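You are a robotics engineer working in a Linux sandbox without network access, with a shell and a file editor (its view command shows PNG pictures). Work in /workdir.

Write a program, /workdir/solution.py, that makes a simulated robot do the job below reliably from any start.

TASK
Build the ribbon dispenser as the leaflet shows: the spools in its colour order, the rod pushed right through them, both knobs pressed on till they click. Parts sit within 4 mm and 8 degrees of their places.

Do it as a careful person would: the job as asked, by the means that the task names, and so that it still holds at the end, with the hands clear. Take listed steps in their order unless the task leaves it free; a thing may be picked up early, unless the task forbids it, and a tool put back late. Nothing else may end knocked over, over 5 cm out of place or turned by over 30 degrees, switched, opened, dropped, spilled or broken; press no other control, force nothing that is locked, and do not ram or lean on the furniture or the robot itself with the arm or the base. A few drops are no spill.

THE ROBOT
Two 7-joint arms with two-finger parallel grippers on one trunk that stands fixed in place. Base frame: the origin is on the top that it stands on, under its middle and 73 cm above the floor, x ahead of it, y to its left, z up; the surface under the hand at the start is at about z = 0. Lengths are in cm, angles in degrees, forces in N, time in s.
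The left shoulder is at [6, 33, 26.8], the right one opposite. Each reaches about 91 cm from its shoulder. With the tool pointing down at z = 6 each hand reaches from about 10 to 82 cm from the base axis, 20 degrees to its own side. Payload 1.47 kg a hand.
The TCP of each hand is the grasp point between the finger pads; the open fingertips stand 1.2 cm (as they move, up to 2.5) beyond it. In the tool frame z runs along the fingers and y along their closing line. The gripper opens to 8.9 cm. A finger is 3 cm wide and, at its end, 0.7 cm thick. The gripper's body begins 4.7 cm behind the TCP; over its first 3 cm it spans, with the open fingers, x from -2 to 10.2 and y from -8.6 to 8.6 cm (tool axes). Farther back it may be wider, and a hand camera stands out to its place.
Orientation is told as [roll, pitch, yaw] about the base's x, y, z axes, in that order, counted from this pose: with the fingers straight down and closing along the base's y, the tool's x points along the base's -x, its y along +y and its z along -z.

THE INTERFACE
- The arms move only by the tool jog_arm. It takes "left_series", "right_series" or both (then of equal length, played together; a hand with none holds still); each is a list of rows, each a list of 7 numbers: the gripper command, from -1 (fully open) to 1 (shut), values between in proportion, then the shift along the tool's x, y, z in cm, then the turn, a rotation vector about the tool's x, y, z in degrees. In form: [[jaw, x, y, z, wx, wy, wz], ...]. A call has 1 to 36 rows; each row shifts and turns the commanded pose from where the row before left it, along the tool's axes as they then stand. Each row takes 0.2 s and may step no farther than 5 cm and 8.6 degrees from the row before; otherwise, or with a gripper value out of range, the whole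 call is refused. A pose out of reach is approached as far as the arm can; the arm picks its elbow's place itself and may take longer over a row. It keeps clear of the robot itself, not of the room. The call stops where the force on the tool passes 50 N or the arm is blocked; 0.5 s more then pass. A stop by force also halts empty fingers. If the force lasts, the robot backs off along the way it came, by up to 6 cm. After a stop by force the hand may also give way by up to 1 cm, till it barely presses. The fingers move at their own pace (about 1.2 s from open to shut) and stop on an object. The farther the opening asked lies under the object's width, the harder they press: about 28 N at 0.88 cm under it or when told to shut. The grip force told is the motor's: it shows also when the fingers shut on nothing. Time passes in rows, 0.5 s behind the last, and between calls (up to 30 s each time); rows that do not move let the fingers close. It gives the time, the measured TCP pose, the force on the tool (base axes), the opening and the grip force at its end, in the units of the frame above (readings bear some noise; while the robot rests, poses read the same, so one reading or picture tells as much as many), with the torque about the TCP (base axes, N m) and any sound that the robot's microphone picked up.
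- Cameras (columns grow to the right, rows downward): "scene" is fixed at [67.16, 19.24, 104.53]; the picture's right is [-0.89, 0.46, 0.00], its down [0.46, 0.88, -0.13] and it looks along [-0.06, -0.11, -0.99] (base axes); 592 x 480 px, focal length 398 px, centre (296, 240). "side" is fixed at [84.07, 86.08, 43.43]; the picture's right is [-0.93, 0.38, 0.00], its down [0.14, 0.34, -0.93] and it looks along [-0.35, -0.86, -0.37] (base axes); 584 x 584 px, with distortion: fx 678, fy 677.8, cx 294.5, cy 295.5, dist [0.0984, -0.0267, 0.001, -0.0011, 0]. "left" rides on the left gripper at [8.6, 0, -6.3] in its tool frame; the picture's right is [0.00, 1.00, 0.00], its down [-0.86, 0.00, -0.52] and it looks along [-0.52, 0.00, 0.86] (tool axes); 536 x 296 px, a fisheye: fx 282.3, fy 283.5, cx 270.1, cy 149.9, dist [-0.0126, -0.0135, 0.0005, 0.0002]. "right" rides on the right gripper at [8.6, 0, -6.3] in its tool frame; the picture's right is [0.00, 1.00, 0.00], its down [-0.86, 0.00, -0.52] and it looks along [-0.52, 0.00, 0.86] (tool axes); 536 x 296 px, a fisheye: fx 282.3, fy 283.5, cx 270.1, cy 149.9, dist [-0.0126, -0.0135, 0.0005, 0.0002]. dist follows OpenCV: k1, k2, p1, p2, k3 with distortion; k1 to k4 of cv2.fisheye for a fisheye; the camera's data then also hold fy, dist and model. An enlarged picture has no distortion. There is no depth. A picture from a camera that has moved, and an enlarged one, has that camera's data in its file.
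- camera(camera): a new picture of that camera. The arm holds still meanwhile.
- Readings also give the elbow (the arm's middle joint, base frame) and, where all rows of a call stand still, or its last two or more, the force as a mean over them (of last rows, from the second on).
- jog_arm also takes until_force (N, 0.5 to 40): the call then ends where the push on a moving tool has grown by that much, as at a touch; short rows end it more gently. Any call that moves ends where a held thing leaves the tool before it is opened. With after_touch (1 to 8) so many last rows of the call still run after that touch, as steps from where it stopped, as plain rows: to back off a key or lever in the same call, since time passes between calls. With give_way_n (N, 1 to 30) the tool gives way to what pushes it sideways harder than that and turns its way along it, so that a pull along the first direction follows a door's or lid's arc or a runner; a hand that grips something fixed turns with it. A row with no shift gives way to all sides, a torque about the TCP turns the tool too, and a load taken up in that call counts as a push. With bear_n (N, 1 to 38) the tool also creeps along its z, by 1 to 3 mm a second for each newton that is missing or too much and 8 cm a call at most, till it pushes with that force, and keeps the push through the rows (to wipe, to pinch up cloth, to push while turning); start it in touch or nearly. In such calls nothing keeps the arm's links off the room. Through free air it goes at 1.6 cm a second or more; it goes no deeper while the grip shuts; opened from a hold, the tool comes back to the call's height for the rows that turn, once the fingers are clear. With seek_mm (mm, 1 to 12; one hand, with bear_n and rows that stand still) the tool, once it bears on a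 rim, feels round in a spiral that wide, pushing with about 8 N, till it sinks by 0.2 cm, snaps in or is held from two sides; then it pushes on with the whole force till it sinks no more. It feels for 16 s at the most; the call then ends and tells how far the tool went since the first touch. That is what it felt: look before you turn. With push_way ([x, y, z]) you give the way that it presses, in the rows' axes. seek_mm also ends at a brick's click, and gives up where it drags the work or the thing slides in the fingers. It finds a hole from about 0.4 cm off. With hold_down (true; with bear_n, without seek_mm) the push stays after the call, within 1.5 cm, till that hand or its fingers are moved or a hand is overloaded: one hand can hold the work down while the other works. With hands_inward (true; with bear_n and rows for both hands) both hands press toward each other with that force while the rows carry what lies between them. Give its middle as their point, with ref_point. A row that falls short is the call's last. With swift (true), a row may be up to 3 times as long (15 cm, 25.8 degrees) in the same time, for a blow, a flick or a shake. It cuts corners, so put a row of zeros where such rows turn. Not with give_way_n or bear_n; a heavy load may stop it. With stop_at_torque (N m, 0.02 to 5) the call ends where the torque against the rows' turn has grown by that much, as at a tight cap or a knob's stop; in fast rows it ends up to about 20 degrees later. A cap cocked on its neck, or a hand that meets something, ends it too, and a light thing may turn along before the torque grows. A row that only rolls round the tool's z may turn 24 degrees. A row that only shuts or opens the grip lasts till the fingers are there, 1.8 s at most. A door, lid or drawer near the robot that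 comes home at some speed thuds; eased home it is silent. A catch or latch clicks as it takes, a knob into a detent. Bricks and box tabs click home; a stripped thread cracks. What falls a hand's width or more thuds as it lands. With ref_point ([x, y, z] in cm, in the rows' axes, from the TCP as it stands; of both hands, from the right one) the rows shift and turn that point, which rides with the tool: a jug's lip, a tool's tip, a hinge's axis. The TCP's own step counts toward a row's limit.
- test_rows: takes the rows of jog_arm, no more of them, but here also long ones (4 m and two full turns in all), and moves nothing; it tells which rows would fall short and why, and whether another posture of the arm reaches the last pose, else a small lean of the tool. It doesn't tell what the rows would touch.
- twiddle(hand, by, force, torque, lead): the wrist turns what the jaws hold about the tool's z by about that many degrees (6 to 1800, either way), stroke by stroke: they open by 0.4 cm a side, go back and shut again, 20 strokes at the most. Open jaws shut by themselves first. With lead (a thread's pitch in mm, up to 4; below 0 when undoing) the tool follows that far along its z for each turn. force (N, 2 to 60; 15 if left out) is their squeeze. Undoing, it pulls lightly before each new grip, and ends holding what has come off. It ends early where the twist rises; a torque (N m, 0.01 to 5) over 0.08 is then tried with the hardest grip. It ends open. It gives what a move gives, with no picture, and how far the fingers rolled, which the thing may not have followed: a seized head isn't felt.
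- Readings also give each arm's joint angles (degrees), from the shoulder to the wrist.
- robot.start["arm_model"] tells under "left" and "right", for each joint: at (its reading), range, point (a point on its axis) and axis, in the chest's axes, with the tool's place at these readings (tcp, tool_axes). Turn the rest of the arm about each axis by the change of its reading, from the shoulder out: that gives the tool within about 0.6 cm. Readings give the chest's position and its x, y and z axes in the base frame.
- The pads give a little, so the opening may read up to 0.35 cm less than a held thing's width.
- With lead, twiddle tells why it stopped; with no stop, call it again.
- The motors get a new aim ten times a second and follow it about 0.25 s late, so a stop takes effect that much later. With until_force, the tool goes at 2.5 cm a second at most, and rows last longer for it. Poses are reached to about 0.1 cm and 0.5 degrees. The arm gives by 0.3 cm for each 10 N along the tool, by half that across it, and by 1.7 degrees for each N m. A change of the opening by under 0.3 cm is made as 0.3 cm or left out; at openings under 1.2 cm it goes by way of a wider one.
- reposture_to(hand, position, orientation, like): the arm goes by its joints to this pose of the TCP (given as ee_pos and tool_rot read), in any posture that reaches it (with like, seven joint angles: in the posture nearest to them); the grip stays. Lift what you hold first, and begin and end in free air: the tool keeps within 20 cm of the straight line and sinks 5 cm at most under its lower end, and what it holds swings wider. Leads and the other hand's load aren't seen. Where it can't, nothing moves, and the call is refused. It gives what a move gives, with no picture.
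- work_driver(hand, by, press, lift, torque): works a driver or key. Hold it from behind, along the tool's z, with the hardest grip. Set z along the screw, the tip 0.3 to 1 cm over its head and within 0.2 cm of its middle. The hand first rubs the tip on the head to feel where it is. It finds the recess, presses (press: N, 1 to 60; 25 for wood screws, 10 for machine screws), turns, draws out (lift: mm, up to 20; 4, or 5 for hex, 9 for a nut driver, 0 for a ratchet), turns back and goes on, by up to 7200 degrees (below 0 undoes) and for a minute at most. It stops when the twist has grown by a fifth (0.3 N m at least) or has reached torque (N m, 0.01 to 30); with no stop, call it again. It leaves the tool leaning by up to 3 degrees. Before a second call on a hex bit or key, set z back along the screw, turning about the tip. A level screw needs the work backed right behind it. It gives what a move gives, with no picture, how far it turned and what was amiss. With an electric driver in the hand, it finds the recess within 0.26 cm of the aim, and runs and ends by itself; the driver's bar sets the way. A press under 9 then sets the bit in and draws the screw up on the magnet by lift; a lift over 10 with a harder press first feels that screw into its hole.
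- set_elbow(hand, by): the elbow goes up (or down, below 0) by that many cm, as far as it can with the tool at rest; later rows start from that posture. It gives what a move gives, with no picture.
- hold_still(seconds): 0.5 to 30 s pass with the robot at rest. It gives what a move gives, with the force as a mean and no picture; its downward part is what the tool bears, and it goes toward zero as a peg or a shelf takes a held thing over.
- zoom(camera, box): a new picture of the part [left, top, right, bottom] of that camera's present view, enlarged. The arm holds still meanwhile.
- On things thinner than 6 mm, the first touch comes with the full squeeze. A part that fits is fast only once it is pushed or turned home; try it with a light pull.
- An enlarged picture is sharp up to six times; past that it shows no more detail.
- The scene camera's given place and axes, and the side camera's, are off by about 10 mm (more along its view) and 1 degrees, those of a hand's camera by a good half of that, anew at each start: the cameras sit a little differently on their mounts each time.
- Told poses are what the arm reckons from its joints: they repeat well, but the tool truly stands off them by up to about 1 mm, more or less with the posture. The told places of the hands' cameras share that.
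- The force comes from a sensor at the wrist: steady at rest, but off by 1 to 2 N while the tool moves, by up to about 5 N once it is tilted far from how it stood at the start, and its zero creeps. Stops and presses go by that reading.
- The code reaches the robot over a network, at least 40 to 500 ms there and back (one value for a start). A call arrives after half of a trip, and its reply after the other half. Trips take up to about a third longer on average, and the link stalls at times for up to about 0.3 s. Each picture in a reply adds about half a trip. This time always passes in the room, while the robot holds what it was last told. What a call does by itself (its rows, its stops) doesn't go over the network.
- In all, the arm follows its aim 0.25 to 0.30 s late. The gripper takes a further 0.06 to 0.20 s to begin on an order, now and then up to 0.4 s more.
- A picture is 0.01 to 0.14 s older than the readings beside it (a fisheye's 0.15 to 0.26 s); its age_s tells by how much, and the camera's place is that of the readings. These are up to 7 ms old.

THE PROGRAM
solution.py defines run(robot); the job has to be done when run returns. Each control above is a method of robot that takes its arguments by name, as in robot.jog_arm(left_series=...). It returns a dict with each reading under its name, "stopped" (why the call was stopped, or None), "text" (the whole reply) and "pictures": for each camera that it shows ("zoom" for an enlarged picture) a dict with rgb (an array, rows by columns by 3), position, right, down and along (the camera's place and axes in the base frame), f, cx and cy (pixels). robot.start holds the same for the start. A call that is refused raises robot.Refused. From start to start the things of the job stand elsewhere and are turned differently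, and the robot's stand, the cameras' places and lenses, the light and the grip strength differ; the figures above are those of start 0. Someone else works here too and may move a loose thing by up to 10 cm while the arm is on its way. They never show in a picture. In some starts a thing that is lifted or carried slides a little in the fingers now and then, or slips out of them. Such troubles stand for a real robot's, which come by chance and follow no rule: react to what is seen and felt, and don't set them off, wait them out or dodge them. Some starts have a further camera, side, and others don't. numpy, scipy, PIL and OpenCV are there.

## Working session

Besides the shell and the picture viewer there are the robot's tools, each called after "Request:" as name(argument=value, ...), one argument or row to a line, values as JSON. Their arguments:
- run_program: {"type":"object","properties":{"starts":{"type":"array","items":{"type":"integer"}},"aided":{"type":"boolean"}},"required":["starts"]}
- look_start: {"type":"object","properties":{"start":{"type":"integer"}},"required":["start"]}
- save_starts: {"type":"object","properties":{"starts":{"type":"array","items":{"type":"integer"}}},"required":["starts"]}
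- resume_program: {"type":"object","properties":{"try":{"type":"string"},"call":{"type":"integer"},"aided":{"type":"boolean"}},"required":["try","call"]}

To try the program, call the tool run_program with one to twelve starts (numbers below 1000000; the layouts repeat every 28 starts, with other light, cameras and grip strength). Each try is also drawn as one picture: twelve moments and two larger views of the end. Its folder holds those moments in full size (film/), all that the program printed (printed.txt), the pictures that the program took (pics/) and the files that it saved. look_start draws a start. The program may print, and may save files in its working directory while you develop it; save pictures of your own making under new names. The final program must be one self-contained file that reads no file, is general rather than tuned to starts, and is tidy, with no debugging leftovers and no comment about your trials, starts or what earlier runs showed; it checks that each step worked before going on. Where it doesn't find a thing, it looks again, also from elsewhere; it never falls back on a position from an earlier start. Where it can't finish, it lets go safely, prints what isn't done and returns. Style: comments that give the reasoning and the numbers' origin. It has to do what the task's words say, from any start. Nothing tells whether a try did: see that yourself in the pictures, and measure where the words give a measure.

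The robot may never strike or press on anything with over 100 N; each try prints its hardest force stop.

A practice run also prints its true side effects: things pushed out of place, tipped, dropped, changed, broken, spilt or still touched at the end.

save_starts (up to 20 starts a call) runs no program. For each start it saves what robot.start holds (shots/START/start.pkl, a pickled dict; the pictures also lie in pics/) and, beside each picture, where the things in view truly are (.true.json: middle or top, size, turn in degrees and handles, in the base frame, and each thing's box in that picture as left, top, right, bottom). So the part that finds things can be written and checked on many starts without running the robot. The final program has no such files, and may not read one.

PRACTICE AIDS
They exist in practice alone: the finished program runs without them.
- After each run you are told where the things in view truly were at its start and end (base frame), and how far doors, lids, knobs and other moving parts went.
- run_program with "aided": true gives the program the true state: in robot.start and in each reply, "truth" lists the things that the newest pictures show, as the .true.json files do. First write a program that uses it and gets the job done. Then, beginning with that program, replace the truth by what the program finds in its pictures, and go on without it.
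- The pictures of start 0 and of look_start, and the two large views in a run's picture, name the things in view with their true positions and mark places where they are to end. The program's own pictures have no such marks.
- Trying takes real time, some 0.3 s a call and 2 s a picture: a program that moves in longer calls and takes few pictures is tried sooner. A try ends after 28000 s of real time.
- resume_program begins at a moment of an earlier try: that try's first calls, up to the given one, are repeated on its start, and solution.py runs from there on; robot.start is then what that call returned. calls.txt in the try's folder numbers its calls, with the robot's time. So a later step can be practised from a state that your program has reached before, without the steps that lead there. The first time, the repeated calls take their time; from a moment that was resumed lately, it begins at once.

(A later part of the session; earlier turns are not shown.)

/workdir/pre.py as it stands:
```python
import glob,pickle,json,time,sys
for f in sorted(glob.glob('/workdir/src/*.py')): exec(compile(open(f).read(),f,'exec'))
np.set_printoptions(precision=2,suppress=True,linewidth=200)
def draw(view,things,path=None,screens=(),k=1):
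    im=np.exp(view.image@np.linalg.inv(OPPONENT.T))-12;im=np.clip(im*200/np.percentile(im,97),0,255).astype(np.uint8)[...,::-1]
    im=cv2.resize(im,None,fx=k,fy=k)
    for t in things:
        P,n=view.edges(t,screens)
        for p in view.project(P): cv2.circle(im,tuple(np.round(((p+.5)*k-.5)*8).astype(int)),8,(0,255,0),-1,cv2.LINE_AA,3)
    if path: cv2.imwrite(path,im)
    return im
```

```bash
cd /workdir; cat src/i_job.py
```

```text
# --------------------------------------------------------------------------------------------------
# Building
# --------------------------------------------------------------------------------------------------

# Where to aim, in units of what a chamfer takes up: twice straight at the place, then at two rings round it.
AIMS = [(0, 0)] * 2 + [(radius * np.cos(angle), radius * np.sin(angle)) for radius, first in ((1, 90), (2, 0))
                       for angle in np.radians(first + np.array([0, 180, 60, 240, 120, 300]))]
FIRM_TOUCH = 9    # N: slides a part down a chamfer
CLICK_FORCE = 42  # N: push fits take up to about 35 N; the arm stops itself at 50
PLAY = 0.35       # cm: as far beside its seat a part may be seen; the task allows 0.4
ROD_CLEAR = ROD_LENGTH + 1.2  # with the handle this far out, the tip is in plain sight before the first hole


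class Builder(Finder):

    # ---- Choosing a grasp

    def plan(self, part, start, goal):
        """The hand, the grasp, and the tool's poses for taking the part and for setting it at the goal; or None."""
        def options(hand, frame, grasp):
            tools = [frame @ grasp.tool for frame in part.alike(frame)]
            return [(angle_between(tool[:3, 2], -Z), hand.lean_and_roll(tool)[1], tool) for tool in tools
                    if tool[2, 2] < -0.5 and hand.reaches(tool)]

        def usable(hand, tool, width, margin):
            if id(tool) not in checked:
                checked[id(tool)] = (
                    self.room(tool, width, part) > 0.1 and self.arm_fits(hand, tool)
                    and all(self.arm_fits(hand, shift(z=up) @ tool @ shift(z=-back)) for up, back in ((5, 0), (0, 5)))
                    and all(self.room(tool @ shift(z=-back), width + margin, part) > 0.1 for back in (0, 1.5, 3, 5)))
            return checked[id(tool)]

        plans, checked = [], {}
        far_end = apply(goal, ROD_LENGTH * Y) if part.kind is RODS else start[:3, 3]
        open_side = self.base.frame[:3, :3] @ part.open_side
        to_seat = np.allclose(goal, self.base.frame @ part.seat)
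        for hand, grasp in itertools.product(self.hands, part.kind.grasps):
            # Best are the nearer hand, upright fingers, a wrist far from its stops and a camera with a free view.
            cost = grasp.cost + np.linalg.norm(far_end - hand.shoulder) / 10
            plans += [(cost + (lean0 + lean1) / 10 + abs(roll1 - roll0) / 120 + (max(abs(roll0), abs(roll1)) / 150) ** 4
                       - 0.7 * place[:3, 0] @ open_side, hand, grasp, pick, place)
                      for (lean0, roll0, pick), (lean1, roll1, place)
                      in itertools.product(options(hand, start, grasp), options(hand, goal, grasp))]
        for cost, hand, grasp, pick, place in sorted(plans, key=lambda plan: plan[0]):
            # Leaning over the spools, the camera would see neither a plate's tenon nor its slot.
            blind = part.kind is PLATES and to_seat and place[:3, 2] @ open_side > 0.4 and place[:3, 0] @ open_side < 0
            if not blind and usable(hand, place, grasp.width, 0.6) and usable(hand, pick, grasp.width, 1.2):
                log('plan', part.name, hand.side, cost, hand.lean_and_roll(pick), hand.lean_and_roll(place), len(plans), len(checked))
                return hand, grasp, pick, place
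        return None

    def tool_for(self, hand, part, goal, near):
        """The tool's pose, near the given one, that brings the held part to the goal."""
        return part.nearest_alike(goal, near @ hand.load.frame) @ inverse(hand.load.frame)

    # ---- Close looks

    def measure(self, hand, part, doubt):
        """The part's exact place, from just over it. One view tells depth poorly: doubt is that of its known height."""
        skin = apply(part.frame, part.shape.skin)
        view = hand.look(surroundings(skin[np.linalg.norm((skin - hand.tool[:3, 3])[:, :2], axis=1) < 11], 0.7))
        fit = best_fit(part.shape, [part.frame], grid(spread(1, 0.1), spread(1, 0.1), spread(doubt, 0.2)), [view],
                       (0.5, 0.5, doubt, 0.3, 0.3, 3), self.things(part), blur=0.08, pivot=pose(part.point))
        log('measure', part.name, fit.quality, fit.point, difference(part.frame, fit.frame))
        if fit.quality < SEEN:
            raise Mishap(f"the {part.name} isn't where it should be")
        part.frame = fit.frame

    def measure_load(self, hand):
        """How the held part sits. Between the flat pads it can only slide, or turn about their closing line.

        One view hardly tells a shift along the line of sight. So the plainest account is taken that no other clearly
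        betters: the part sits as it was taken, or it has slid along the fingers, or it has slid some other way.
        """
        load = hand.load
        view = hand.look(apply(hand.tool, np.vstack([apply(load.frame, load.shape.skin), grid((-1, 5), (-3, 3), (0, 5))])))
        held, pivot = hand.tool @ load.frame, hand.tool @ shift(z=1.5)
        tilt = 0.01 if load.shape is ROD else 24  # the gleam on the rod would feign a tilt
        slack = np.array([0.3, 0.08, 0.3, 0.3, tilt / 8, 0.3])
        frames = [pivot @ turn(Y, angle) @ inverse(pivot) @ held for angle in spread(tilt, 2)]
        fit = Fit(load.shape, held, [view], slack * (1, 1, 0.01, 1, 1, 1), self.things(), 0.15, pivot)
        log(' load', fit.quality, difference(pivot, fit.frame @ inverse(held) @ pivot), hand.width)
        for sideways in (0.01, 1.5):
            if sideways < 1 or fit.quality < 0.5:
                along = spread(1.5 + sideways, 0.1) - sideways  # a knock may drive it far in; farther out it would fall
                offsets = grid(spread(sideways, 0.1), [0], along) @ hand.tool[:3, :3].T
                slid = best_fit(load.shape, frames, offsets, [view], slack * (sideways, 1, 1, 1, 1, 1), self.things(),
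                                blur=0.08, pivot=pivot)
                if slid.quality > fit.quality + 0.08:
                    log(' slid', slid.quality, difference(pivot, slid.frame @ inverse(held) @ pivot))
                    fit = slid
        if fit.quality < SEEN or not hand.holding:
            raise Mishap("the held part isn't seen between the fingers")
        load.frame = inverse(hand.tool) @ fit.frame
        return view

    def measure_base(self, hand, views, mark, doubt=0.02):
        """The base has play in its cleats and the mat may creep: its place anew, and its heading, in doubt by so much.

        The mark is what is looked for: the base itself, or a part that sits on it without play.
        """
        screens = self.things(mark) + ([Thing(hand.load.shape, hand.tool @ hand.load.frame)] if hand.load else [])
        slack, pivot = (0.05, 0.05, 1e-4, 1e-4, 1e-4, doubt), pose(hand.tool[:3, 3])
        guess = hand.base @ inverse(self.base.frame) @ mark.frame
        fit = Fit(mark.shape, guess, views, slack, screens, 0.07, pivot)
        moved = best_fit(mark.shape, [pivot @ turn(Z, spin) @ inverse(pivot) @ guess for spin in spread(2 * doubt, 0.25)],
                         grid(spread(0.6, 0.04), spread(0.6, 0.04), [0]), views, slack, screens, blur=0.03, pivot=pivot)
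        log(' base', fit.quality, fit.count, difference(guess, fit.frame)[[0, 1, 5]], moved.quality, difference(guess, moved.frame)[[0, 1, 5]])
        if moved.quality > fit.quality + max(0.03, 12 / (fit.count + 1)):  # a dozen points may agree by chance
            fit = moved
        if fit.quality > SEEN:
            self.move_base(fit.frame @ inverse(guess))
        elif fit.quality < 0.2 and fit.count > 80:
            raise Mishap("the base isn't where it was")

    # ---- Taking and setting down

    def pick(self, hand, part, grasp, tool):
        hand.opening = grasp.width + 1.2
        self.travel(hand, tool @ shift(z=-5), then=tool)
        before = part.frame
        self.measure(hand, part, 0.02)
        tool = part.nearest_alike(part.frame, before) @ inverse(before) @ tool
        stopped = (hand.feel(tool @ shift(z=-4), tool @ shift(z=-0.6), force=6, step=0.5)
                   or hand.feel(tool, force=6, step=0.2))
        log(' at', stopped, difference(tool, hand.tool), hand.force)
        if apart(hand.tool, tool)[0] > 0.4:
            raise Mishap(f"the fingers met something on the way to the {part.name}")
        if stopped:  # on the mat
            hand.move(shift(z=0.15) @ hand.tool)
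        hand.set_opening(grasp.width - 1.0)
        log(' grip', hand.width, hand.force)
        if not -0.4 < hand.width - grasp.width < 0.2:  # the pads give
            hand.set_opening(grasp.width + 1.2)
            raise Mishap(f"the fingers missed the {part.name}")
        hand.load, part.frame = Thing(part.shape, inverse(hand.tool) @ part.frame), None

    def lift(self, hand, part):
        if hand.feel(shift(z=2.5) @ hand.aim, force=FIRM_TOUCH + 3, step=0.5):
            self.let_go(hand, part)
            raise Mishap(f"the {part.name} is stuck")

    def lower(self, hand, part, seat, place):
        """Sets the held part into its pocket or on to its pins: by sight, and then by feel."""
        def height():
            return part.off(hand.tool @ hand.load.frame, hand.base @ seat)[1]

        up, lever = shift(z=part.kind.hover), part.shape.bounds.half.max()
        mark = next((other for other in self.parts if other.kind is BARS and other.done), self.base)  # it hides the base
        place = self.tool_for(hand, part, hand.base @ seat, place)
        self.travel(hand, shift(z=1.5) @ up @ place, then=place)
        for x, y in AIMS:
            if hand.feel(up @ place, force=6, step=0.4):  # it has slid down in the fingers
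                hand.move(shift(z=0.7) @ hand.tool)
            self.measure_base(hand, [self.measure_load(hand), hand.look()], mark)
            goal = hand.base @ shift(0.13 * x, 0.13 * y) @ seat @ turn(Z, 0.5 * x * np.sign(y))
            place = self.tool_for(hand, part, goal, place)
            hand.settle(up @ place, lever)
            log(' hover', difference(up @ place, hand.tool))
            touched = hand.feel(shift(z=-0.3 - part.kind.hover) @ hand.aim, force=LIGHT_TOUCH, step=0.15)
            log(' down', touched, height(), difference(place, hand.tool), hand.force)
            if height() > 0.2:
                hand.press(FIRM_TOUCH, floor=place[2, 3] + 0.2)
                self.measure_load(hand)
                log(' pressed', height())
            elif not touched:
                self.measure_load(hand)
            if height() < part.kind.caught:
                return
        raise Mishap(f"the {part.name} doesn't go in")

    def let_go(self, hand, part):
        part.frame, hand.load = hand.tool @ hand.load.frame, None
        hand.set_opening(hand.width + 0.65)
        hand.move(hand.tool @ shift(z=-5), step=1.0)

    # ---- The rod

    def strung(self, frame):
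        """The spools and plates that a rod in this pose passes through."""
        return [part for part in self.parts if part.kind in (SPOOLS, PLATES) and part.frame is not None
                and Thing(ROD, frame).distance(part.point[None]) < 1.2]

    def point_rod(self, hand, tip):
        """Notes that the held rod points at this place."""
        hand.load.frame = hand.load.frame @ swing(-Y, apply(inverse(hand.tool @ hand.load.frame), tip))

    def sight_tip(self, hand, rod):
        """The rod's tip is out of its own hand's sight, so the other hand looks how it stands to the first hole."""
        helper, plate = next(other for other in self.hands if other is not hand), self.parts[self.parts.index(rod) - 1]
        tip = helper.base @ inverse(hand.base) @ hand.tool @ hand.load.frame @ shift(y=-ROD_LENGTH)
        views = [helper.look(surroundings(tip[:3, 3] - tip[:3, 1], 2.5))
                 for yaws, pitches in (((30, 15, 45, 150), (20, 5)), ((100, 80, 120, 150), (0, -15)))
                 if self.go_and_see(helper, tip[:3, 3], self.yaws(*yaws), pitches, 19, alone=False)]
        self.park(helper)
        if len(views) < 2:
            return
        hole = best_fit(PLATE, [helper.base @ plate.seat], grid(*[spread(0.3, 0.06)] * 3), views,
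                        (0.1, 0.1, 0.1, 0.3, 0.3, 0.3), self.things(plate), blur=0.05)
        seen = best_fit(ROD_TIP, [tip], grid(spread(1, 0.1), spread(0.5, 0.1), spread(2, 0.1)) @ tip[:3, :3].T, views,
                        (0.2, 0.2, 0.2, 0.1, 0.1, 0.1), self.things(), blur=0.06)
        log(' tip', hole.quality, difference(helper.base @ plate.seat, hole.frame)[:3], seen.quality, difference(tip, seen.frame)[:3])
        for k, view in enumerate(views): save_view(view, [hole, seen], f'tip{self.robot.n}_{k}')
        if min(hole.quality, seen.quality) > SEEN:
            self.point_rod(hand, (hand.base @ plate.seat)[:3, 3] + seen.point - hole.point)

    def thread(self, hand, rod, place):
        """Pushes the rod through the row, a hand's width at a time, till its handle meets the plate.

        It goes in without force. Where it doesn't, it is drawn right out and aimed anew.
        """
        def ends():
            """The handle and the tip, from the mouth of the first hole: y is outward along the axis."""
            return apply(inverse(hand.base @ rod.seat) @ hand.tool @ hand.load.frame, [0 * Y, -ROD_LENGTH * Y])

        def tool(out, x=0, z=0):
            """With the handle on the axis and that far out, and the tip that far aside."""
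            goal = hand.base @ rod.seat @ shift(y=out) @ swing(-Y, np.array([x, -ROD_LENGTH, z]))
            return self.tool_for(hand, rod, goal, place)

        if not self.strung(hand.tool @ hand.load.frame):
            self.lift(hand, rod)
            self.travel(hand, tool(ROD_CLEAR + 1))
            hand.move(tool(ROD_CLEAR), step=0.3)
        for misses, aim in enumerate(0.25 * np.array(AIMS[:6])):
            blocked = False
            while not blocked and ends()[0][1] > 1.2:
                if ends()[0][1] > 4:  # nearer, the plate hides the handle
                    self.measure_load(hand)
                tip = ends()[1]
                if tip[1] > 0:
                    hand.settle(tool(ROD_CLEAR), 10)
                    self.sight_tip(hand, rod)
                elif tip[2] < -0.2:  # the holes bear it up
                    self.point_rod(hand, apply(hand.base @ rod.seat, (*tip[:2], -0.2)))
                out = ends()[0][1]
                blocked = hand.feel(tool(out, *aim), tool(max(out - 8, 0.8), *aim), force=LIGHT_TOUCH + misses / 2, step=0.2)
                log(' push', blocked, ends().round(2).tolist(), hand.force)
            if ends()[0][1] <= 1.2:  # the tip is out of the far plate
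                blocked = hand.feel(tool(-0.25, *aim), force=LIGHT_TOUCH, step=0.06)
                log(' push', blocked, ends().round(2).tolist(), hand.force)
                return
            self.unthread(hand)
        raise Mishap("the rod doesn't go through")

    def unthread(self, hand):
        """Draws the held rod back along itself, out of all that it passes through."""
        rod = hand.tool @ hand.load.frame
        if parts := self.strung(rod):
            way = ROD_CLEAR + max(apply(inverse(rod), part.point)[1] + part.shape.bounds.half[1] for part in parts)
            if hand.feel(pose(way * rod[:3, 1]) @ hand.aim, force=FIRM_TOUCH, step=0.4):
                raise Mishap("the rod is stuck")

    # ---- One part from its place to its seat

    def carry(self, part):
        lock = {SPOOLS: RODS, PLATES: RODS, BARS: KNOBS}.get(part.kind)
        if any(other.done and other.kind is lock for other in self.parts):
            raise Lost(f"the {part.name} sits askew and is locked in")
        seat, (hand, grasp, tool, place) = self.next_move(part)
        self.pick(hand, part, grasp, tool)
        if part.kind is RODS and seat is part.seat:
            self.thread(hand, part, place)
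            self.let_go(hand, part)
        else:
            self.lift(hand, part)
            self.lower(hand, part, seat, place)
            self.let_go(hand, part)
            part.frame = part.nearest_alike(hand.base @ seat, part.frame)
            self.measure(hand, part, part.kind.caught)

    def next_move(self, part):
        """To its seat or, where no grasp serves both places, to a free place from which it can be taken further."""
        base, homes = self.base.frame, self.free_homes(part)
        for place in [part.seat, *homes]:
            if plan := self.plan(part, part.frame, base @ place):
                return place, plan
        for place in self.open_places(part) if self.plan(part, part.frame, part.frame) else ():
            plan = self.plan(part, part.frame, base @ place)
            if plan and any(self.plan(part, base @ place, base @ further) for further in [part.seat, *homes]):
                return place, plan
        if any(other.home is not None and apart(base @ other.home, part.frame)[0] < 0.5 for other in self.parts):
            raise Lost(f"the {part.name} or its place is out of reach")
        self.shove(part)
        raise Mishap(f"no grasp for the {part.name} where it lay")

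    def shove(self, part):
        """With shut fingers, pushes a part that lies too near something out into the open."""
        def room(offset):
            return min(thing.distance(skin + offset + 0.3 * Z, 3) for thing in self.things(part))

        def free(tool):
            return hand.reaches(tool) and self.room(tool, 0, part) > 0.1 and self.arm_fits(hand, tool)

        hand, skin = self.nearest_hand(part.point), apply(part.frame, part.shape.skin)
        middle = (skin.min(0) + skin.max(0)) / 2
        pushes = [length * turn(Z, yaw)[:3, 0] for length in (4, 8, 12) for yaw in self.yaws(*range(0, 360, 15))]
        pushes = [push for push in pushes if all(room(offset) > -0.15 for offset in np.linspace(0, push, 9)[1:])]
        pushes.sort(key=room, reverse=True)
        outward = unit(np.cross(middle - hand.shoulder, Z))  # leaning about this, the fingers reach farther
        for lean, push, aside, roll in itertools.product((0, 30), pushes, (0, -1.2, 1.2), (90, -90)):
            behind = turn(Z, heading(push)) @ shift(((skin - middle) @ unit(push)).min() - 1.5, aside) @ turn(Z, roll)
            start = (pose(middle + behind[:3, 3]) @ turn(outward, lean) @ pose((fingertip(0) - 0.05) * Z, behind[:3, :3])
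                     @ FINGERS_DOWN)
            if all(free(pose(offset) @ start) for offset in np.linspace(0, push, 9)):
                hand.opening = 0
                self.travel(hand, shift(z=5) @ start, then=start)
                hand.set_opening(0)
                hand.feel(start, pose(push) @ start, force=LIGHT_TOUCH + 1)
                return

    def free_homes(self, part):
        """Where parts of its kind lay at first and none lies now."""
        kin = [other for other in self.parts if other.kind is part.kind]
        taken = [other.point for other in kin if other.frame is not None]
        return [other.home for other in sorted(kin, key=lambda other: other is not part) if other.home is not None
                and all(np.linalg.norm((self.base.frame @ other.home)[:3, 3] - point) > 1.5 for point in taken)][:3]

    def open_places(self, part):
        """A dozen ways for it to lie on the most open spot of the mat."""
        spots = grid(range(0, 18, 2), range(-30, 31, 2), [-BASE_HEIGHT])
        room = np.min([thing.distances(apply(self.base.frame, spots)) for thing in self.things(part)], axis=0)
        return [pose(spots[room.argmax()]) @ rest for rest in part.kind.rests[::len(part.kind.rests) // 13 + 1]]

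    def caught(self, part):
        """Whether it stands in its seat, though perhaps not all the way down."""
        beside, over = part.off(part.frame, self.base.frame @ part.seat)
        log(' off', part.name, beside, over)
        return beside < PLAY and over < part.kind.caught + 0.1

    def press_home(self, part, force):
        """With shut fingers on its top; their height tells whether it is down."""
        hand = self.nearest_hand(part.point)
        top = apply(hand.base @ part.seat, part.shape.painted.mean(0) * (1, 1, 0)
                    + (part.shape.bounds.centre + part.shape.bounds.half) * Z)
        tools = [pose(top + fingertip(0) * Z) @ turn(Z, yaw) @ FINGERS_DOWN for yaw in self.yaws(0, 180)]
        tool = min(filter(hand.reaches, tools), key=lambda tool: abs(hand.lean_and_roll(tool)[1]), default=tools[0])
        hand.opening = 0
        self.travel(hand, shift(z=2.5) @ tool)
        hand.set_opening(0)
        hand.feel(shift(z=-0.5) @ tool, force=LIGHT_TOUCH, step=0.2)
        log(' top', hand.tool[2, 3] - tool[2, 3], hand.force)
        if hand.tool[2, 3] < tool[2, 3] + part.kind.caught + 0.1:
            hand.press(force, floor=tool[2, 3] - 0.5)
        over = hand.tool[2, 3] - tool[2, 3]
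        log(' top', over, hand.clicks)
        hand.move(shift(z=4) @ tool, step=1.0)
        if abs(over) > 0.3:
            raise Mishap(f"the {part.name} isn't home")

    def install(self, part, sure=True):
        clicks = sum(hand.clicks for hand in self.hands)
        for attempt in range(7):
            log('==', part.name, attempt, 'call', self.robot.n, 't', self.robot.t)
            try:
                if not sure or part.frame is None:
                    self.locate(part)
                if not self.caught(part):
                    self.carry(part)
                if not self.caught(part):
                    raise Mishap(f"the {part.name} isn't in its place yet")
                if part.kind is KNOBS:
                    self.press_home(part, CLICK_FORCE)
                    if sum(hand.clicks for hand in self.hands) == clicks:
                        self.press_home(part, CLICK_FORCE + 3)
                elif part.kind is BARS or part.off(part.frame, self.base.frame @ part.seat)[1] > 0.25:
                    self.press_home(part, FIRM_TOUCH + 3 * attempt)
                part.frame, part.done = self.base.frame @ part.seat, True
                return
            except (Mishap, self.robot.Refused) as mishap:
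                log('MISHAP', mishap, self.robot.n)
                print(f"{part.name}: {mishap}")
                self.free_hands(part)
                sure = False
        raise Lost(f"the {part.name} can't be put in its place")

    def put_back(self, hand, part):
        for place in self.free_homes(part) + self.open_places(part):
            tool = self.tool_for(hand, part, hand.base @ place, hand.tool)
            if hand.reaches(tool) and self.arm_fits(hand, tool) and self.room(tool, hand.width + 0.6) > 0.1:
                return self.lower(hand, part, place, tool)

    def free_hands(self, part):
        """After a mishap: sets down what is still held, and rises out of the work."""
        for hand in self.hands:
            with contextlib.suppress(Mishap, self.robot.Refused):
                if hand.load and hand.holding:
                    if part.kind is RODS:
                        self.unthread(hand)
                    self.lift(hand, part)
                    self.put_back(hand, part)
            with contextlib.suppress(Mishap, self.robot.Refused):
                if hand.load and hand.holding:
                    hand.feel(shift(z=-hand.tool[2, 3]) @ hand.tool, force=LIGHT_TOUCH)
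            with contextlib.suppress(Mishap, self.robot.Refused):
                if hand.load:
                    self.let_go(hand, part)
                elif hand not in self.away:
                    hand.move(hand.tool @ shift(z=-4), step=1.0)

    # ---- The whole job

    def inspect(self, parts):
        """Looks along the base, takes its pose anew, and gives those of the parts that aren't seen in their seats."""
        hand, views = self.nearest_hand(apply(self.base.frame, ROD_LENGTH * Y)), []
        for y, yaw in ((-9, -35), (0, 0), (9, 35)):
            spot = apply(hand.base, (2, y, 1))
            if self.go_and_see(hand, spot, self.yaws(yaw, 0, -70, -110), (0, -20), 22):
                views.append(hand.look(apply(hand.base, grid((-4, 7), (y - 7, y + 7), [1]))))
        self.measure_base(hand, views, self.base, doubt=0.5)
        doubtful = []
        for part in parts:
            goal, slack, screens = hand.base @ part.seat, (0.2, 0.2, 0.2, 1, 1, 1), self.things(part)
            offsets = grid(spread(0.3, 0.1), spread(1.5 if part.kind is RODS else 0.3, 0.1), spread(0.3, 0.1))
            fit = max(Fit(part.shape, goal, views, slack, screens),
                      best_fit(part.shape, [goal], offsets @ goal[:3, :3].T, views, slack, screens, blur=0.08, tries=1),
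                      key=lambda fit: fit.quality)
            log(' inspect', part.name, fit.quality, fit.count, part.off(fit.frame, goal))
            if fit.quality < SEEN or max(part.off(fit.frame, goal)) > PLAY:
                doubtful.append(part)
        return doubtful

    def build(self):
        """In the leaflet's order, with a look at the work before the rod, after it, and at the end."""
        rod = next(index for index, part in enumerate(self.parts) if part.kind is RODS)
        for stage in (self.parts[:rod], [self.parts[rod]], self.parts):
            for part in stage:
                if not part.done:
                    self.install(part)
            for part in self.inspect(stage):
                part.done = False
                self.install(part, sure=False)


def run(robot):
    robot = Spy(robot)
    builder = Builder(robot)
    try:
        try:
            builder.take_stock()
        except (Mishap, robot.Refused) as mishap:
            print(f"Looking again: {mishap}")
            builder.take_stock()
        builder.build()
    except (Lost, Mishap, robot.Refused) as trouble:
        print(f"Stopped: {trouble}")
    for hand in builder.hands:
        with contextlib.suppress(Mishap, robot.Refused):
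            builder.park(hand)
    left = [part.name for part in builder.parts if not part.done] if builder.parts else ["all of it"]
    print(f"Not done: {', '.join(left)}." if left else "The dispenser is built.")
    log('END', robot.n, robot.t, [h.clicks for h in builder.hands])
```

```bash
cd /workdir; cat src/h_find.py; cat t24.py t25.py t5.py
```

```text
# --------------------------------------------------------------------------------------------------
# Finding the base, the leaflet and the parts
# --------------------------------------------------------------------------------------------------

CELL = 10  # of a search: within it a part looks much the same from the camera
OVER_THE_MAT = grid(range(-3, 20, CELL), range(-35, 36, CELL), [-BASE_HEIGHT])
OVER_THE_TABLE = grid(range(-28, 23, CELL), range(-85, 86, CELL), [-BASE_HEIGHT])  # as far as the arms reach
RIBBON_BAND = np.vstack([apply(turn(Y, spin), grid([2.31], spread(0.35, 0.35), [0])) for spin in range(0, 360, 10)])
SEEN = 0.4  # a fit of this quality is no chance: true ones have 0.55 to 0.85, false ones under 0.3


def read_order(view, board):
    """The colours in the leaflet's drawing from above, from the rod's tip to its handle; None if they aren't plain."""
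    swatch = grid([0], spread(0.15, 0.15), spread(0.8, 0.4))
    paper, *colours = (view.colour(apply(board, spots))
                       for spots in [LEAFLET_PAPER, *[swatch + spot for spot in LEAFLET_SPOOLS]])
    if any(colour is None for colour in [paper, *colours]):
        return None
    names = name_ribbons(colours - paper + (0.85, 0, 0), list(RIBBONS))  # paper is that much brighter than the mat
    return list(names.values()) if len(names) == len(colours) else None


class Finder(Bench):
    def __init__(self, robot):
        super().__init__(robot)
        self.first_view = None  # the scene camera's, with its true pose

    # ---- Views

    def overview(self):
        """The scene camera's view with the hands out of it, pieced together three times as large."""
        for hand in self.hands:
            self.park(hand)
        whole = self.robot.camera(camera="scene")["pictures"]["scene"]
        third = np.array(whole["rgb"].shape[1::-1]) / 3
        boxes = [np.r_[np.floor(third * tile), np.ceil(third * tile + third - 0.01)] for tile in np.ndindex(3, 3)]
        zooms = [self.robot.zoom(camera="scene", box=box.astype(int).tolist())["pictures"]["zoom"] for box in boxes]
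        return View(mosaic(whole, zooms, 3), told_camera(whole))

    def high_views(self):
        """The hands' views from a height that is safe while nothing is known yet."""
        for aside, hand in itertools.product((5, 25), self.hands):
            self.away.discard(hand)
            hand.move(shift(55, aside * np.sign(hand.shoulder[1]), PARK_HEIGHT) @ FINGERS_DOWN)
            view = hand.look()
            self.park(hand)
            yield view

    def sweep(self, xs=(12, -4), ys=(-27, 0, 27), distance=34):
        """The hands' views of these spots; by default those of the mat, piece by piece."""
        for x, y in itertools.product(xs, ys):
            spot = apply(self.base.frame, (x, y, 0))
            hand = self.nearest_hand(spot)
            if self.go_and_see(hand, spot, self.yaws(0, 45, -45, 180), (-20, -30, 0), distance):
                yield hand.look()

    def surveys(self):
        """New views, each with the cells to search in it, the most promising first.

        The scene camera's also tells whether the base or the leaflet has been moved.
        """
        if self.first_view:
            view = self.overview()
            view.camera = self.first_view.camera
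            base = self.see_base(view, 0.01)
            if base.quality > SEEN and max(np.divide(apart(base.frame, self.base.frame), (0.25, 0.7))) > 1:
                self.move_base(base.frame @ inverse(self.base.frame))
            self.see_leaflet(view, self.leaflet[0].frame)
            for view.earlier, cells in ((self.first_view, OVER_THE_TABLE), (None, OVER_THE_MAT)):
                yield view, cells
        for view in itertools.chain(self.sweep(), self.sweep((8, -16), (-60, 60), 42)):
            middle = view.eye - view.camera[:3, 2] * view.eye[2] / view.camera[2, 2]
            yield view, OVER_THE_TABLE[np.linalg.norm(apply(self.base.frame, OVER_THE_TABLE) - middle, axis=1) < 30]

    # ---- The base and the leaflet

    def see_base(self, view, doubt):
        """The base in the scene camera's view, whose height and tilt may be off by doubt cm and degrees."""
        fits = []
        for guess in filter(None, (self.base, find_base(view))):
            frames = [pose(step * unit(guess.point - view.eye)) @ guess.frame @ turn(Z, spin)
                      for step in spread(4 * doubt, 1) for spin in spread(1, 0.5)]
            fits.append(best_fit(BASE, frames, grid(spread(0.8, 0.1), spread(0.8, 0.1), [0]), [view],
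                                 (1, 1, 2 * doubt, doubt, doubt, 1), self.things(self.base), blur=0.1))
        fit = max(fits, key=lambda fit: fit.quality)
        view.grey = mat_hue(view, fit.frame)
        return fit

    def set_leaflet(self, board, doubt=0):
        """While its place is in doubt, it stands in the way at all the corners of that range."""
        offsets = np.unique(grid((-doubt, doubt), (-doubt, doubt), [doubt / 2]), axis=0)
        self.leaflet = [Thing(shape, pose(offset) @ frame) for offset in offsets
                        for shape, frame in ((LEAFLET, board), (LEAFLET_FOOT, board @ LEAFLET_TO_FOOT))]

    def see_leaflet(self, view, guess):
        fit = best_fit(LEAFLET, [guess], grid(*[spread(2, 0.4)] * 3), [view], (1, 1, 1, 0.5, 0.5, 2), blur=0.25,
                       pivot=pose(guess[:3, 3]))
        log('leaflet', fit.quality, fit.point)
        fit = fit if fit.quality > SEEN else find_leaflet(view)
        if fit:
            self.set_leaflet(fit.frame)
        return fit

    def colour_order(self, views, board):
        """As the leaflet shows it in these views, or else from near by."""
        def close_views():
            spot = apply(board, LEAFLET_SPOOLS[4])
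            for hand in self.hands:
                if self.go_and_see(hand, spot, [heading(board[:3, 1]) + yaw for yaw in (-90, 90)], (15, 0), 32):
                    yield hand.look()

        for view in itertools.chain(views, close_views()):
            if (fit := self.see_leaflet(view, board)) and (colours := read_order(view, fit.frame)):
                return colours
        raise Mishap("the leaflet can't be read")

    # ---- The first survey

    def take_stock(self):
        view, self.holders, self.parts = self.overview(), [], []
        self.base.frame, board = (self.roughly(find, view) for find in (find_base, find_leaflet))
        self.ground = [Thing(shape, self.base.frame) for shape in (MAT, TABLE)]
        self.set_leaflet(board, doubt=2.5)  # as far as the scene camera's told pose may lead astray
        self.calibrate(self.hands[0])

        seen, views = self.see_base(view, 1), []
        log('align', seen.quality, difference(self.base.frame, seen.frame))
        if seen.quality > SEEN:
            correction = self.base.frame @ inverse(seen.frame)
            view.camera, board = correction @ view.camera, correction @ board
            self.first_view, views = view, [view]
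        self.parts = parts_in_order(self.colour_order(views, board))
        self.calibrate(self.hands[1])

        wanted = [RACK, RACK, PLATE_STAND, ROD_RESTS]
        for view in itertools.chain(views, self.sweep()):
            wanted = [holder for holder in wanted if not self.find_holder(view, holder)]
            self.find_loose_parts(view)
            if not wanted:
                break

    def roughly(self, find, view):
        for fit in filter(None, map(find, itertools.chain([view], self.high_views()))):
            return fit.frame
        raise Mishap("the base or the leaflet is nowhere to be seen")

    def find_holder(self, view, holder):
        """Notes the holder, and the parts that its slots are seen to hold; False if it isn't in view."""
        def contents(block):
            slots = [Thing(holder.part, block.frame @ pose(slot)) for slot in holder.slots]
            return [Fit(slot.shape, slot.frame, [view], (0.1, 0.1, 0.02, 0.3, 0.3, 1),
                        [*self.things(), block, *[other for other in slots if other is not slot]]) for slot in slots]

        fits = self.search(view, holder.filled, all_round(0, [0], 2.5, holder.sweep), OVER_THE_MAT, "beech")
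        log('holder', [(round(float(f.quality), 2), f.point) for f in fits[:2]])
        if not fits:
            return False
        # A rack fits nearly as well one slot farther on, but then an end slot is empty.
        self.holders.append(max((Thing(holder.shape, fit.frame) for fit in fits),
                                key=lambda block: sum(fit.quality for fit in contents(block))))
        fits = [fit for fit in contents(self.holders[-1]) if fit.quality > SEEN]
        log('  slots', [round(float(f.quality), 2) for f in fits])
        parts = [part for part in self.parts if part.shape is holder.part and part.frame is None]
        pairs = zip(parts, fits)
        if holder is RACK:
            paints = {part.paint: part for part in parts}
            mat = view.colour(apply(self.holders[-1].frame, grid((-4.5, 4.5), spread(9, 1), [0])))[0]
            colours = [view.colour(apply(fit.frame, RIBBON_BAND), fits + self.holders) - (mat, 0, 0) for fit in fits]
            pairs = [(paints[name], fits[index]) for index, name in name_ribbons(colours, list(paints)).items()]
        for part, fit in pairs:
            part.frame, part.home = fit.frame, inverse(self.base.frame) @ fit.frame
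        return True

    def find_loose_parts(self, view):
        for part in self.parts:
            if part.kind in (BARS, KNOBS) and part.frame is None:
                upright = [rest for rest in part.kind.rests if rest[2, 2] > 0.99]
                for fit in self.search(view, part.shape, upright, OVER_THE_MAT, part.paint)[:1]:
                    part.frame, part.home = fit.frame, inverse(self.base.frame) @ fit.frame
                    log('loose', part.name, fit.quality, fit.point)

    # ---- Searching

    def search(self, view, shape, lies, cells, paint, rise=0):
        """Where the shape is seen to lie in one of these ways, apart from all that is known; the surest first.

        It may lie on other things, up to rise cm nearer to the camera.
        """
        view.discount(self.things())
        offsets = grid(spread(CELL / 2 + 0.1, 0.3), spread(CELL / 2 + 0.1, 0.3), [0]) @ self.base.frame[:3, :3].T
        likely, tried, fits = [], [], []
        for cell in cells:
            cell = self.base.frame @ pose(cell)
            if sample(view.heeded, view.project(cell[:3, 3] + offsets)[None]).any():
                likely += scan(shape, [cell @ lie for lie in lies], offsets, [view], 0.18, paint=paint, peaks=2)[:20]
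        for _, frame in sorted(likely, key=lambda entry: -entry[0]):
            if len(fits) < 8 and sum(apart(frame, other)[0] < 1.5 for other in tried) < 2 and self.vacant(shape, frame):
                tried.append(frame)
                frame = self.on_top(shape, frame, unit(view.eye - frame[:3, 3]), rise)
                fits.append(Fit(shape, frame, [view], (0.3, 0.3, 0.03, 0.3, 0.3, 4), self.things(), 0.3, pose(frame[:3, 3])))
        view.discount([])
        log('  search', [round(float(f.quality), 2) for f in fits])
        return sorted((fit for fit in fits if fit.quality > SEEN), key=lambda fit: -fit.quality)

    def vacant(self, shape, frame):
        """Whether it may lie there: no known part that looks like it takes up a good share of its room."""
        skin = apply(frame, some_of(shape.skin, 60))
        return all(np.mean(part.distances(skin) < 0.1) < 0.35 for part in self.parts
                   if part.frame is not None and (part.shape is shape or part.paint == shape.paint))

    def on_top(self, shape, frame, ray, rise):
        """The pose, moved along the ray till it lies within no known thing."""
        skin = apply(frame, some_of(shape.skin, 60))
        free = (step for step in np.arange(0, rise, 0.3)
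                if all(thing.distance(skin + step * ray) > -0.25 for thing in self.things()))
        return pose(next(free, 0) * ray) @ frame

    def examine(self, part, guess, ray=None):
        """Looks from three sides whether the part is about there, or some way along the ray; notes how it lies."""
        bounds, skin = part.shape.bounds, some_of(part.shape.skin, 60)
        centre, views = apply(guess, bounds.centre), []
        hand = self.nearest_hand(centre)
        for roll in (-80, 0, 80):
            yaws = [heading(centre - hand.shoulder) + share * roll for share in (1, 0.5, 1.5)]
            if self.go_and_see(hand, centre, yaws, (0, -20, -40), 19 + 1.2 * bounds.half.max()):
                views.append(hand.look(surroundings(apply(guess, skin), 2)))
        if len(views) < 2:
            return False
        frames = [pose(centre, (self.base.frame @ lie)[:3, :3]) @ pose(-bounds.centre)
                  for lie in part.kind.rests + part.kind.leanings]
        frames = [frame for frame in frames if Thing(part.shape, guess).distances(apply(frame, skin)).max() < 2.2]
        depths = spread(0.9, 0.3)[:, None] * Z if ray is None else spread(2.7, 0.3)[:, None] * unit(ray)
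        offsets = (grid(spread(0.6, 0.2), spread(0.6, 0.2), [0]) + depths[:, None]).reshape(-1, 3)
        fit = best_fit(part.shape, [guess, *frames], offsets, views, (0.5, 0.5, 0.5, 10, 10, 10), self.things(), tries=8)
        log('examine', part.name, fit.quality, difference(self.base.frame, fit.frame))
        colours = [view.colour(apply(fit.frame, part.shape.painted), [fit, *self.things()]) for view in views]
        hue, slack = PAINTS[part.paint]
        log('   colours', colours)
        if (fit.quality < SEEN or not self.vacant(part.shape, fit.frame)
                or all(colour is None or np.linalg.norm(colour[1:] - hue) > slack + 0.12 for colour in colours)):
            return False
        part.frame = fit.frame
        return True

    def locate(self, part):
        """Finds a part that may have been moved or have fallen."""
        kind, last, part.frame, tried = part.kind, part.frame, None, []
        if last is not None and self.examine(part, last):
            return
        for count, (view, cells) in enumerate(self.surveys()):
            for lies, paint in ((kind.rests, part.paint), (kind.leanings, part.paint), (kind.rests, None)):
                for fit in self.search(view, part.shape, lies, cells, paint, rise=9)[:3]:
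                    if all(apart(fit.frame, other)[0] > 1.5 for other in tried):
                        tried.append(fit.frame)
                        if self.examine(part, fit.frame, fit.point - view.eye):
                            return
            # Between its neighbours, little of it shows from far.
            if count == 0 and any(self.examine(part, self.base.frame @ place)
                                  for place in (part.seat, part.home) if place is not None):
                return
        raise Lost(f"the {part.name} is nowhere to be seen")
# collect leaflet edge points in link-2 axes for all calls
exec(open('off.py').read())
D=[]
for d in sorted(glob.glob('runs/02[135]_*')):
    if d[-4:] in('1012','1035','1022'): continue
    S=states(d); b,_,_=at(d,sorted(S)[14])
    edge=apply(b.leaflet[0].frame,np.vstack([grid([-.25],np.arange(-21,21.1,1),[14.85]),grid([-.25],(-21,21),np.arange(4,14.85,1))]))
    last={}
    for n,name,k,r in calls(d):
        for h in b.hands:
            j=np.array(r[h.side+'_joint angles']); P=(edge-h.shoulder)*(1,-np.sign(h.shoulder[1]),1); L=apply(inverse(turn(Z,j[0])@turn(Y,j[1])),P)
            m=re.search(h.side+r' upper arm leant on something, up to (\d+)',r['text'])
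            if np.linalg.norm(L-(0,0,1)*np.clip(L[:,2:],0,25),axis=1).min()<13: D.append((d[-4:],n,name[:4],h.side,int(m[1]) if m else 0,j,L))
pickle.dump(D,open('link2.pkl','wb'))
exec(open('pre.py').read())
D=pickle.load(open('link2.pkl','rb'))
def dist(L,poly):
    poly=np.array(poly,float); P=np.linspace(poly[:-1],poly[1:],12).reshape(-1,4)
    M=np.linalg.norm(L[:,None]-P[:,:3],axis=2)-P[:,3]; return M.min(),L[M.min(1).argmin()]
poly=eval(sys.argv[1])
R=[(x,*dist(x[6],poly)) for x in D]; seen=set()
for lean in (1,0):
  print('LEAN' if lean else 'FREE'); c=0
  for x,dd,p in sorted([r for r in R if bool(r[0][4])==lean],key=lambda r:r[1]):
    key=(lean,x[0],tuple((p/1.0).round()))
    if key in seen or c>24: continue
    seen.add(key); c+=1; print(' ',*x[:5],x[5][:3].round(),'%.2f'%dd,p.round(1))
# offline planner test
exec(open('t4.py').read().split("if __name__")[0])
class Fake:
    def __init__(s,n): s.start=pickle.load(open(f'shots/{n}/start.pkl','rb'))
    def camera(s,camera): return s.start
def bench(s):
    b=Builder(Fake(s)); B,T=true_base(s); b.base.frame=B; b.ground=[Thing(MAT,B),Thing(TABLE,B)]
    p=b.robot.start['pictures']['scene']; v=View(p,told_camera(p))
    for d in glob.glob(f'runs/01[45]_start{s}'):
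        p=loadpic(sorted(j for j in glob.glob(d+'/pics/*scene.json'))[1]); v=View(p,told_camera(p))
    l=find_leaflet(v)
    if l: b.set_leaflet(B@inverse(find_base(v).frame)@l.frame)
    else: print('no leaflet')
    for h in b.hands: h.base=B
    b.parts=parts_in_order(list(RIBBONS)); used=set()
    for p in b.parts:
        key,off={SPOOLS:(p.paint+' ribbon',(0,0,0)),PLATES:('plate',(0,0,.1)),RODS:('rod',(0,-12.75,0)),BARS:('bar',(0,0,0)),KNOBS:('knob',(0,0,.9))}[p.kind]
        T0=json.load(open('shots/0/pics/000_scene.true.json'))['things'];B0=true_base(0)[0]
        i,t=[(i,t) for i,t in enumerate(T0) if key in t['name'] and i not in used][0];used.add(i)
        p.home=inverse(B0)@pose(np.subtract(t['centre'],off));p.frame=B@p.home
    b.holders=[Thing(h.shape,B@shift(x,y,-2.2)) for h,x,y in ((RACK,16.3,-27),(RACK,16.3,27),(PLATE_STAND,3,-27),(ROD_RESTS,12.9,-1.2))]
    return b
if __name__=='__main__':
  for s in map(int,sys.argv[1:]):
    b=bench(s);print('start',s)
    def log(*a): print(a[1],a[2],'%.1f'%a[3],a[4][0][:2].round(),round(a[4][1]),a[5][0][:2].round(),round(a[5][1]),a[6:],end=' ')
    for p in b.parts:
        t=time.time();r=b.plan(p,p.frame,b.base.frame@p.seat);p.frame=b.base.frame@p.seat
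        if r: print('elbow',[round(max(b.elbow_room(r[0],x,w) for w in SWIVELS),1) if b.leaflet and max(b.elbow_room(r[0],x,w) for w in SWIVELS)<2.69 else '-' for x in r[2:]],'%.0fs'%(time.time()-t))
        else: print(p.name,'NONE')
```

```bash
cd /workdir; cp -r src src_ctx7; python3 t25.py "[(0,4,0,6.75),(0,4,5,6.75),(0,0.5,10,6.75),(0,0,15,5.3),(0,0,29,5.3)]"; grep -c leant runs/02[135]_*/log.txt
```

```text
LEAN
  1017 704 jog_ left 27 [ 6. 54. 59.] -0.95 [5.3 6.  6.2]
  1050 583 jog_ left 17 [ 6. 55. 60.] -0.76 [5.6 5.9 6. ]
  1052 602 jog_ right 45 [-0. 58. 49.] -0.67 [4.3 8.3 5.7]
  1017 710 jog_ left 24 [ 5. 50. 62.] -0.60 [5.7 6.1 5.7]
  1052 604 jog_ right 44 [-1. 56. 50.] -0.52 [4.5 8.3 5.5]
  1052 597 jog_ right 21 [-2. 54. 52.] -0.42 [4.5 8.4 5.3]
  1050 80 repo left 11 [-31.  28.  71.] -0.33 [3.  9.7 0.4]
  1095 500 jog_ right 14 [ 6. 71. -7.] -0.29 [ 4.4 -4.3 10. ]
  1051 470 jog_ right 7 [-9. 46. 41.] -0.24 [4.8 8.4 4.2]
  1067 261 jog_ right 8 [ 5. 69. -4.] -0.22 [ 4.7 -4.   9.9]
  1052 564 jog_ right 54 [-9. 52. 58.] -0.13 [4.1 9.2 4.2]
  1051 465 repo right 7 [-11.  41.  44.] -0.03 [4.8 8.7 3.5]
  1095 502 jog_ right 11 [ 6. 68. -6.] 0.01 [ 4.8 -4.2  9.8]
  1095 480 jog_ right 17 [-34.  58.  42.] 0.07 [6.5 3.8 9. ]
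  1052 605 jog_ right 29 [-14.  38.  63.] 0.36 [4.3 9.7 2.6]
  1024 107 repo right 6 [-20.  -4.  -2.] 0.51 [ 3.8 10.1 -0.8]
  1095 481 repo right 16 [-23.  53.  21.] 0.89 [7.6 1.6 8.8]
FREE
  1017 711 hold left 0 [ 5. 50. 62.] -0.60 [5.7 6.1 5.7]
  1026 105 repo right 0 [-20.  -4.  -2.] -0.42 [ 3.3  9.3 -1. ]
  1050 590 hold left 0 [ 6. 50. 62.] -0.42 [6.  6.  5.6]
  1050 81 jog_ left 0 [-30.  30.  71.] -0.31 [3.2 9.6 0.6]
  1050 86 jog_ left 0 [-23.  40.  68.] -0.29 [3.9 9.1 1.9]
  1050 84 jog_ left 0 [-26.  37.  70.] -0.27 [3.7 9.3 1.4]
  1050 82 jog_ left 0 [-28.  32.  70.] -0.27 [3.5 9.5 0.9]
  1026 454 jog_ right 0 [19. 47. 18.] -0.27 [6.4 5.1 5.7]
  1026 418 repo right 0 [-16.  -4.  -6.] -0.23 [ 4.  9. -1.]
  1026 406 jog_ right 0 [37. 52. 16.] -0.23 [6.5 2.3 7.1]
  1026 456 jog_ right 0 [19. 45. 18.] -0.08 [6.6 5.1 5.4]
  1021 521 repo right 0 [-17.  -4.  -4.] -0.06 [ 4.5  8.9 -0.9]
  1021 522 jog_ right 0 [-17.  -4.  -4.] -0.06 [ 4.5  8.9 -0.9]
  1095 499 jog_ right 0 [ 6. 69. -7.] -0.04 [ 4.7 -4.3  9.9]
  1051 466 hold right 0 [-11.  41.  44.] -0.03 [4.8 8.7 3.5]
  1026 132 jog_ right 0 [-11.   5.   5.] -0.02 [ 4.8  8.7 -0.3]
  1017 646 repo left 0 [-22.  -4.   0.] -0.02 [ 4.2  9.1 -1. ]
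  1026 138 jog_ right 0 [-8. 23.  9.] -0.01 [5.1 8.5 1.3]
  1067 259 jog_ right 0 [ 5. 68. -4.] -0.00 [ 5.  -4.   9.8]
  1050 88 jog_ left 0 [-15.  34.  59.] 0.04 [5.1 8.5 2.2]
  1050 91 jog_ left 0 [-17.  32.  61.] 0.05 [5.  8.6 1.8]
  1021 355 jog_ right 0 [-15. -12.   6.] 0.06 [ 4.7  8.7 -1.6]
  1024 424 jog_ right 0 [38. 53. 19.] 0.06 [6.8 2.  8.2]
  1017 406 jog_ left 0 [-20.  -4.  -2.] 0.09 [ 4.6  8.9 -1.1]
  1021 493 jog_ right 0 [25. 46. 10.] 0.10 [6.8 3.4 6.4]
runs/021_start1023/log.txt:0
runs/021_start1030/log.txt:0
runs/021_start1035/log.txt:13
runs/021_start1046/log.txt:0
runs/021_start1062/log.txt:0
runs/021_start1067/log.txt:3
runs/023_start1008/log.txt:0
runs/023_start1019/log.txt:0
runs/023_start1020/log.txt:0
runs/023_start1021/log.txt:0
runs/023_start1022/log.txt:0
runs/023_start1024/log.txt:1
runs/023_start1026/log.txt:0
runs/023_start1027/log.txt:0
runs/023_start1074/log.txt:0
runs/023_start1095/log.txt:5
runs/025_start1010/log.txt:0
runs/025_start1012/log.txt:0
runs/025_start1014/log.txt:0
runs/025_start1017/log.txt:12
runs/025_start1050/log.txt:12
runs/025_start1051/log.txt:5
runs/025_start1052/log.txt:13
runs/025_start1090/log.txt:0
runs/025_start1102/log.txt:0
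runs/025_start1123/log.txt:0
```

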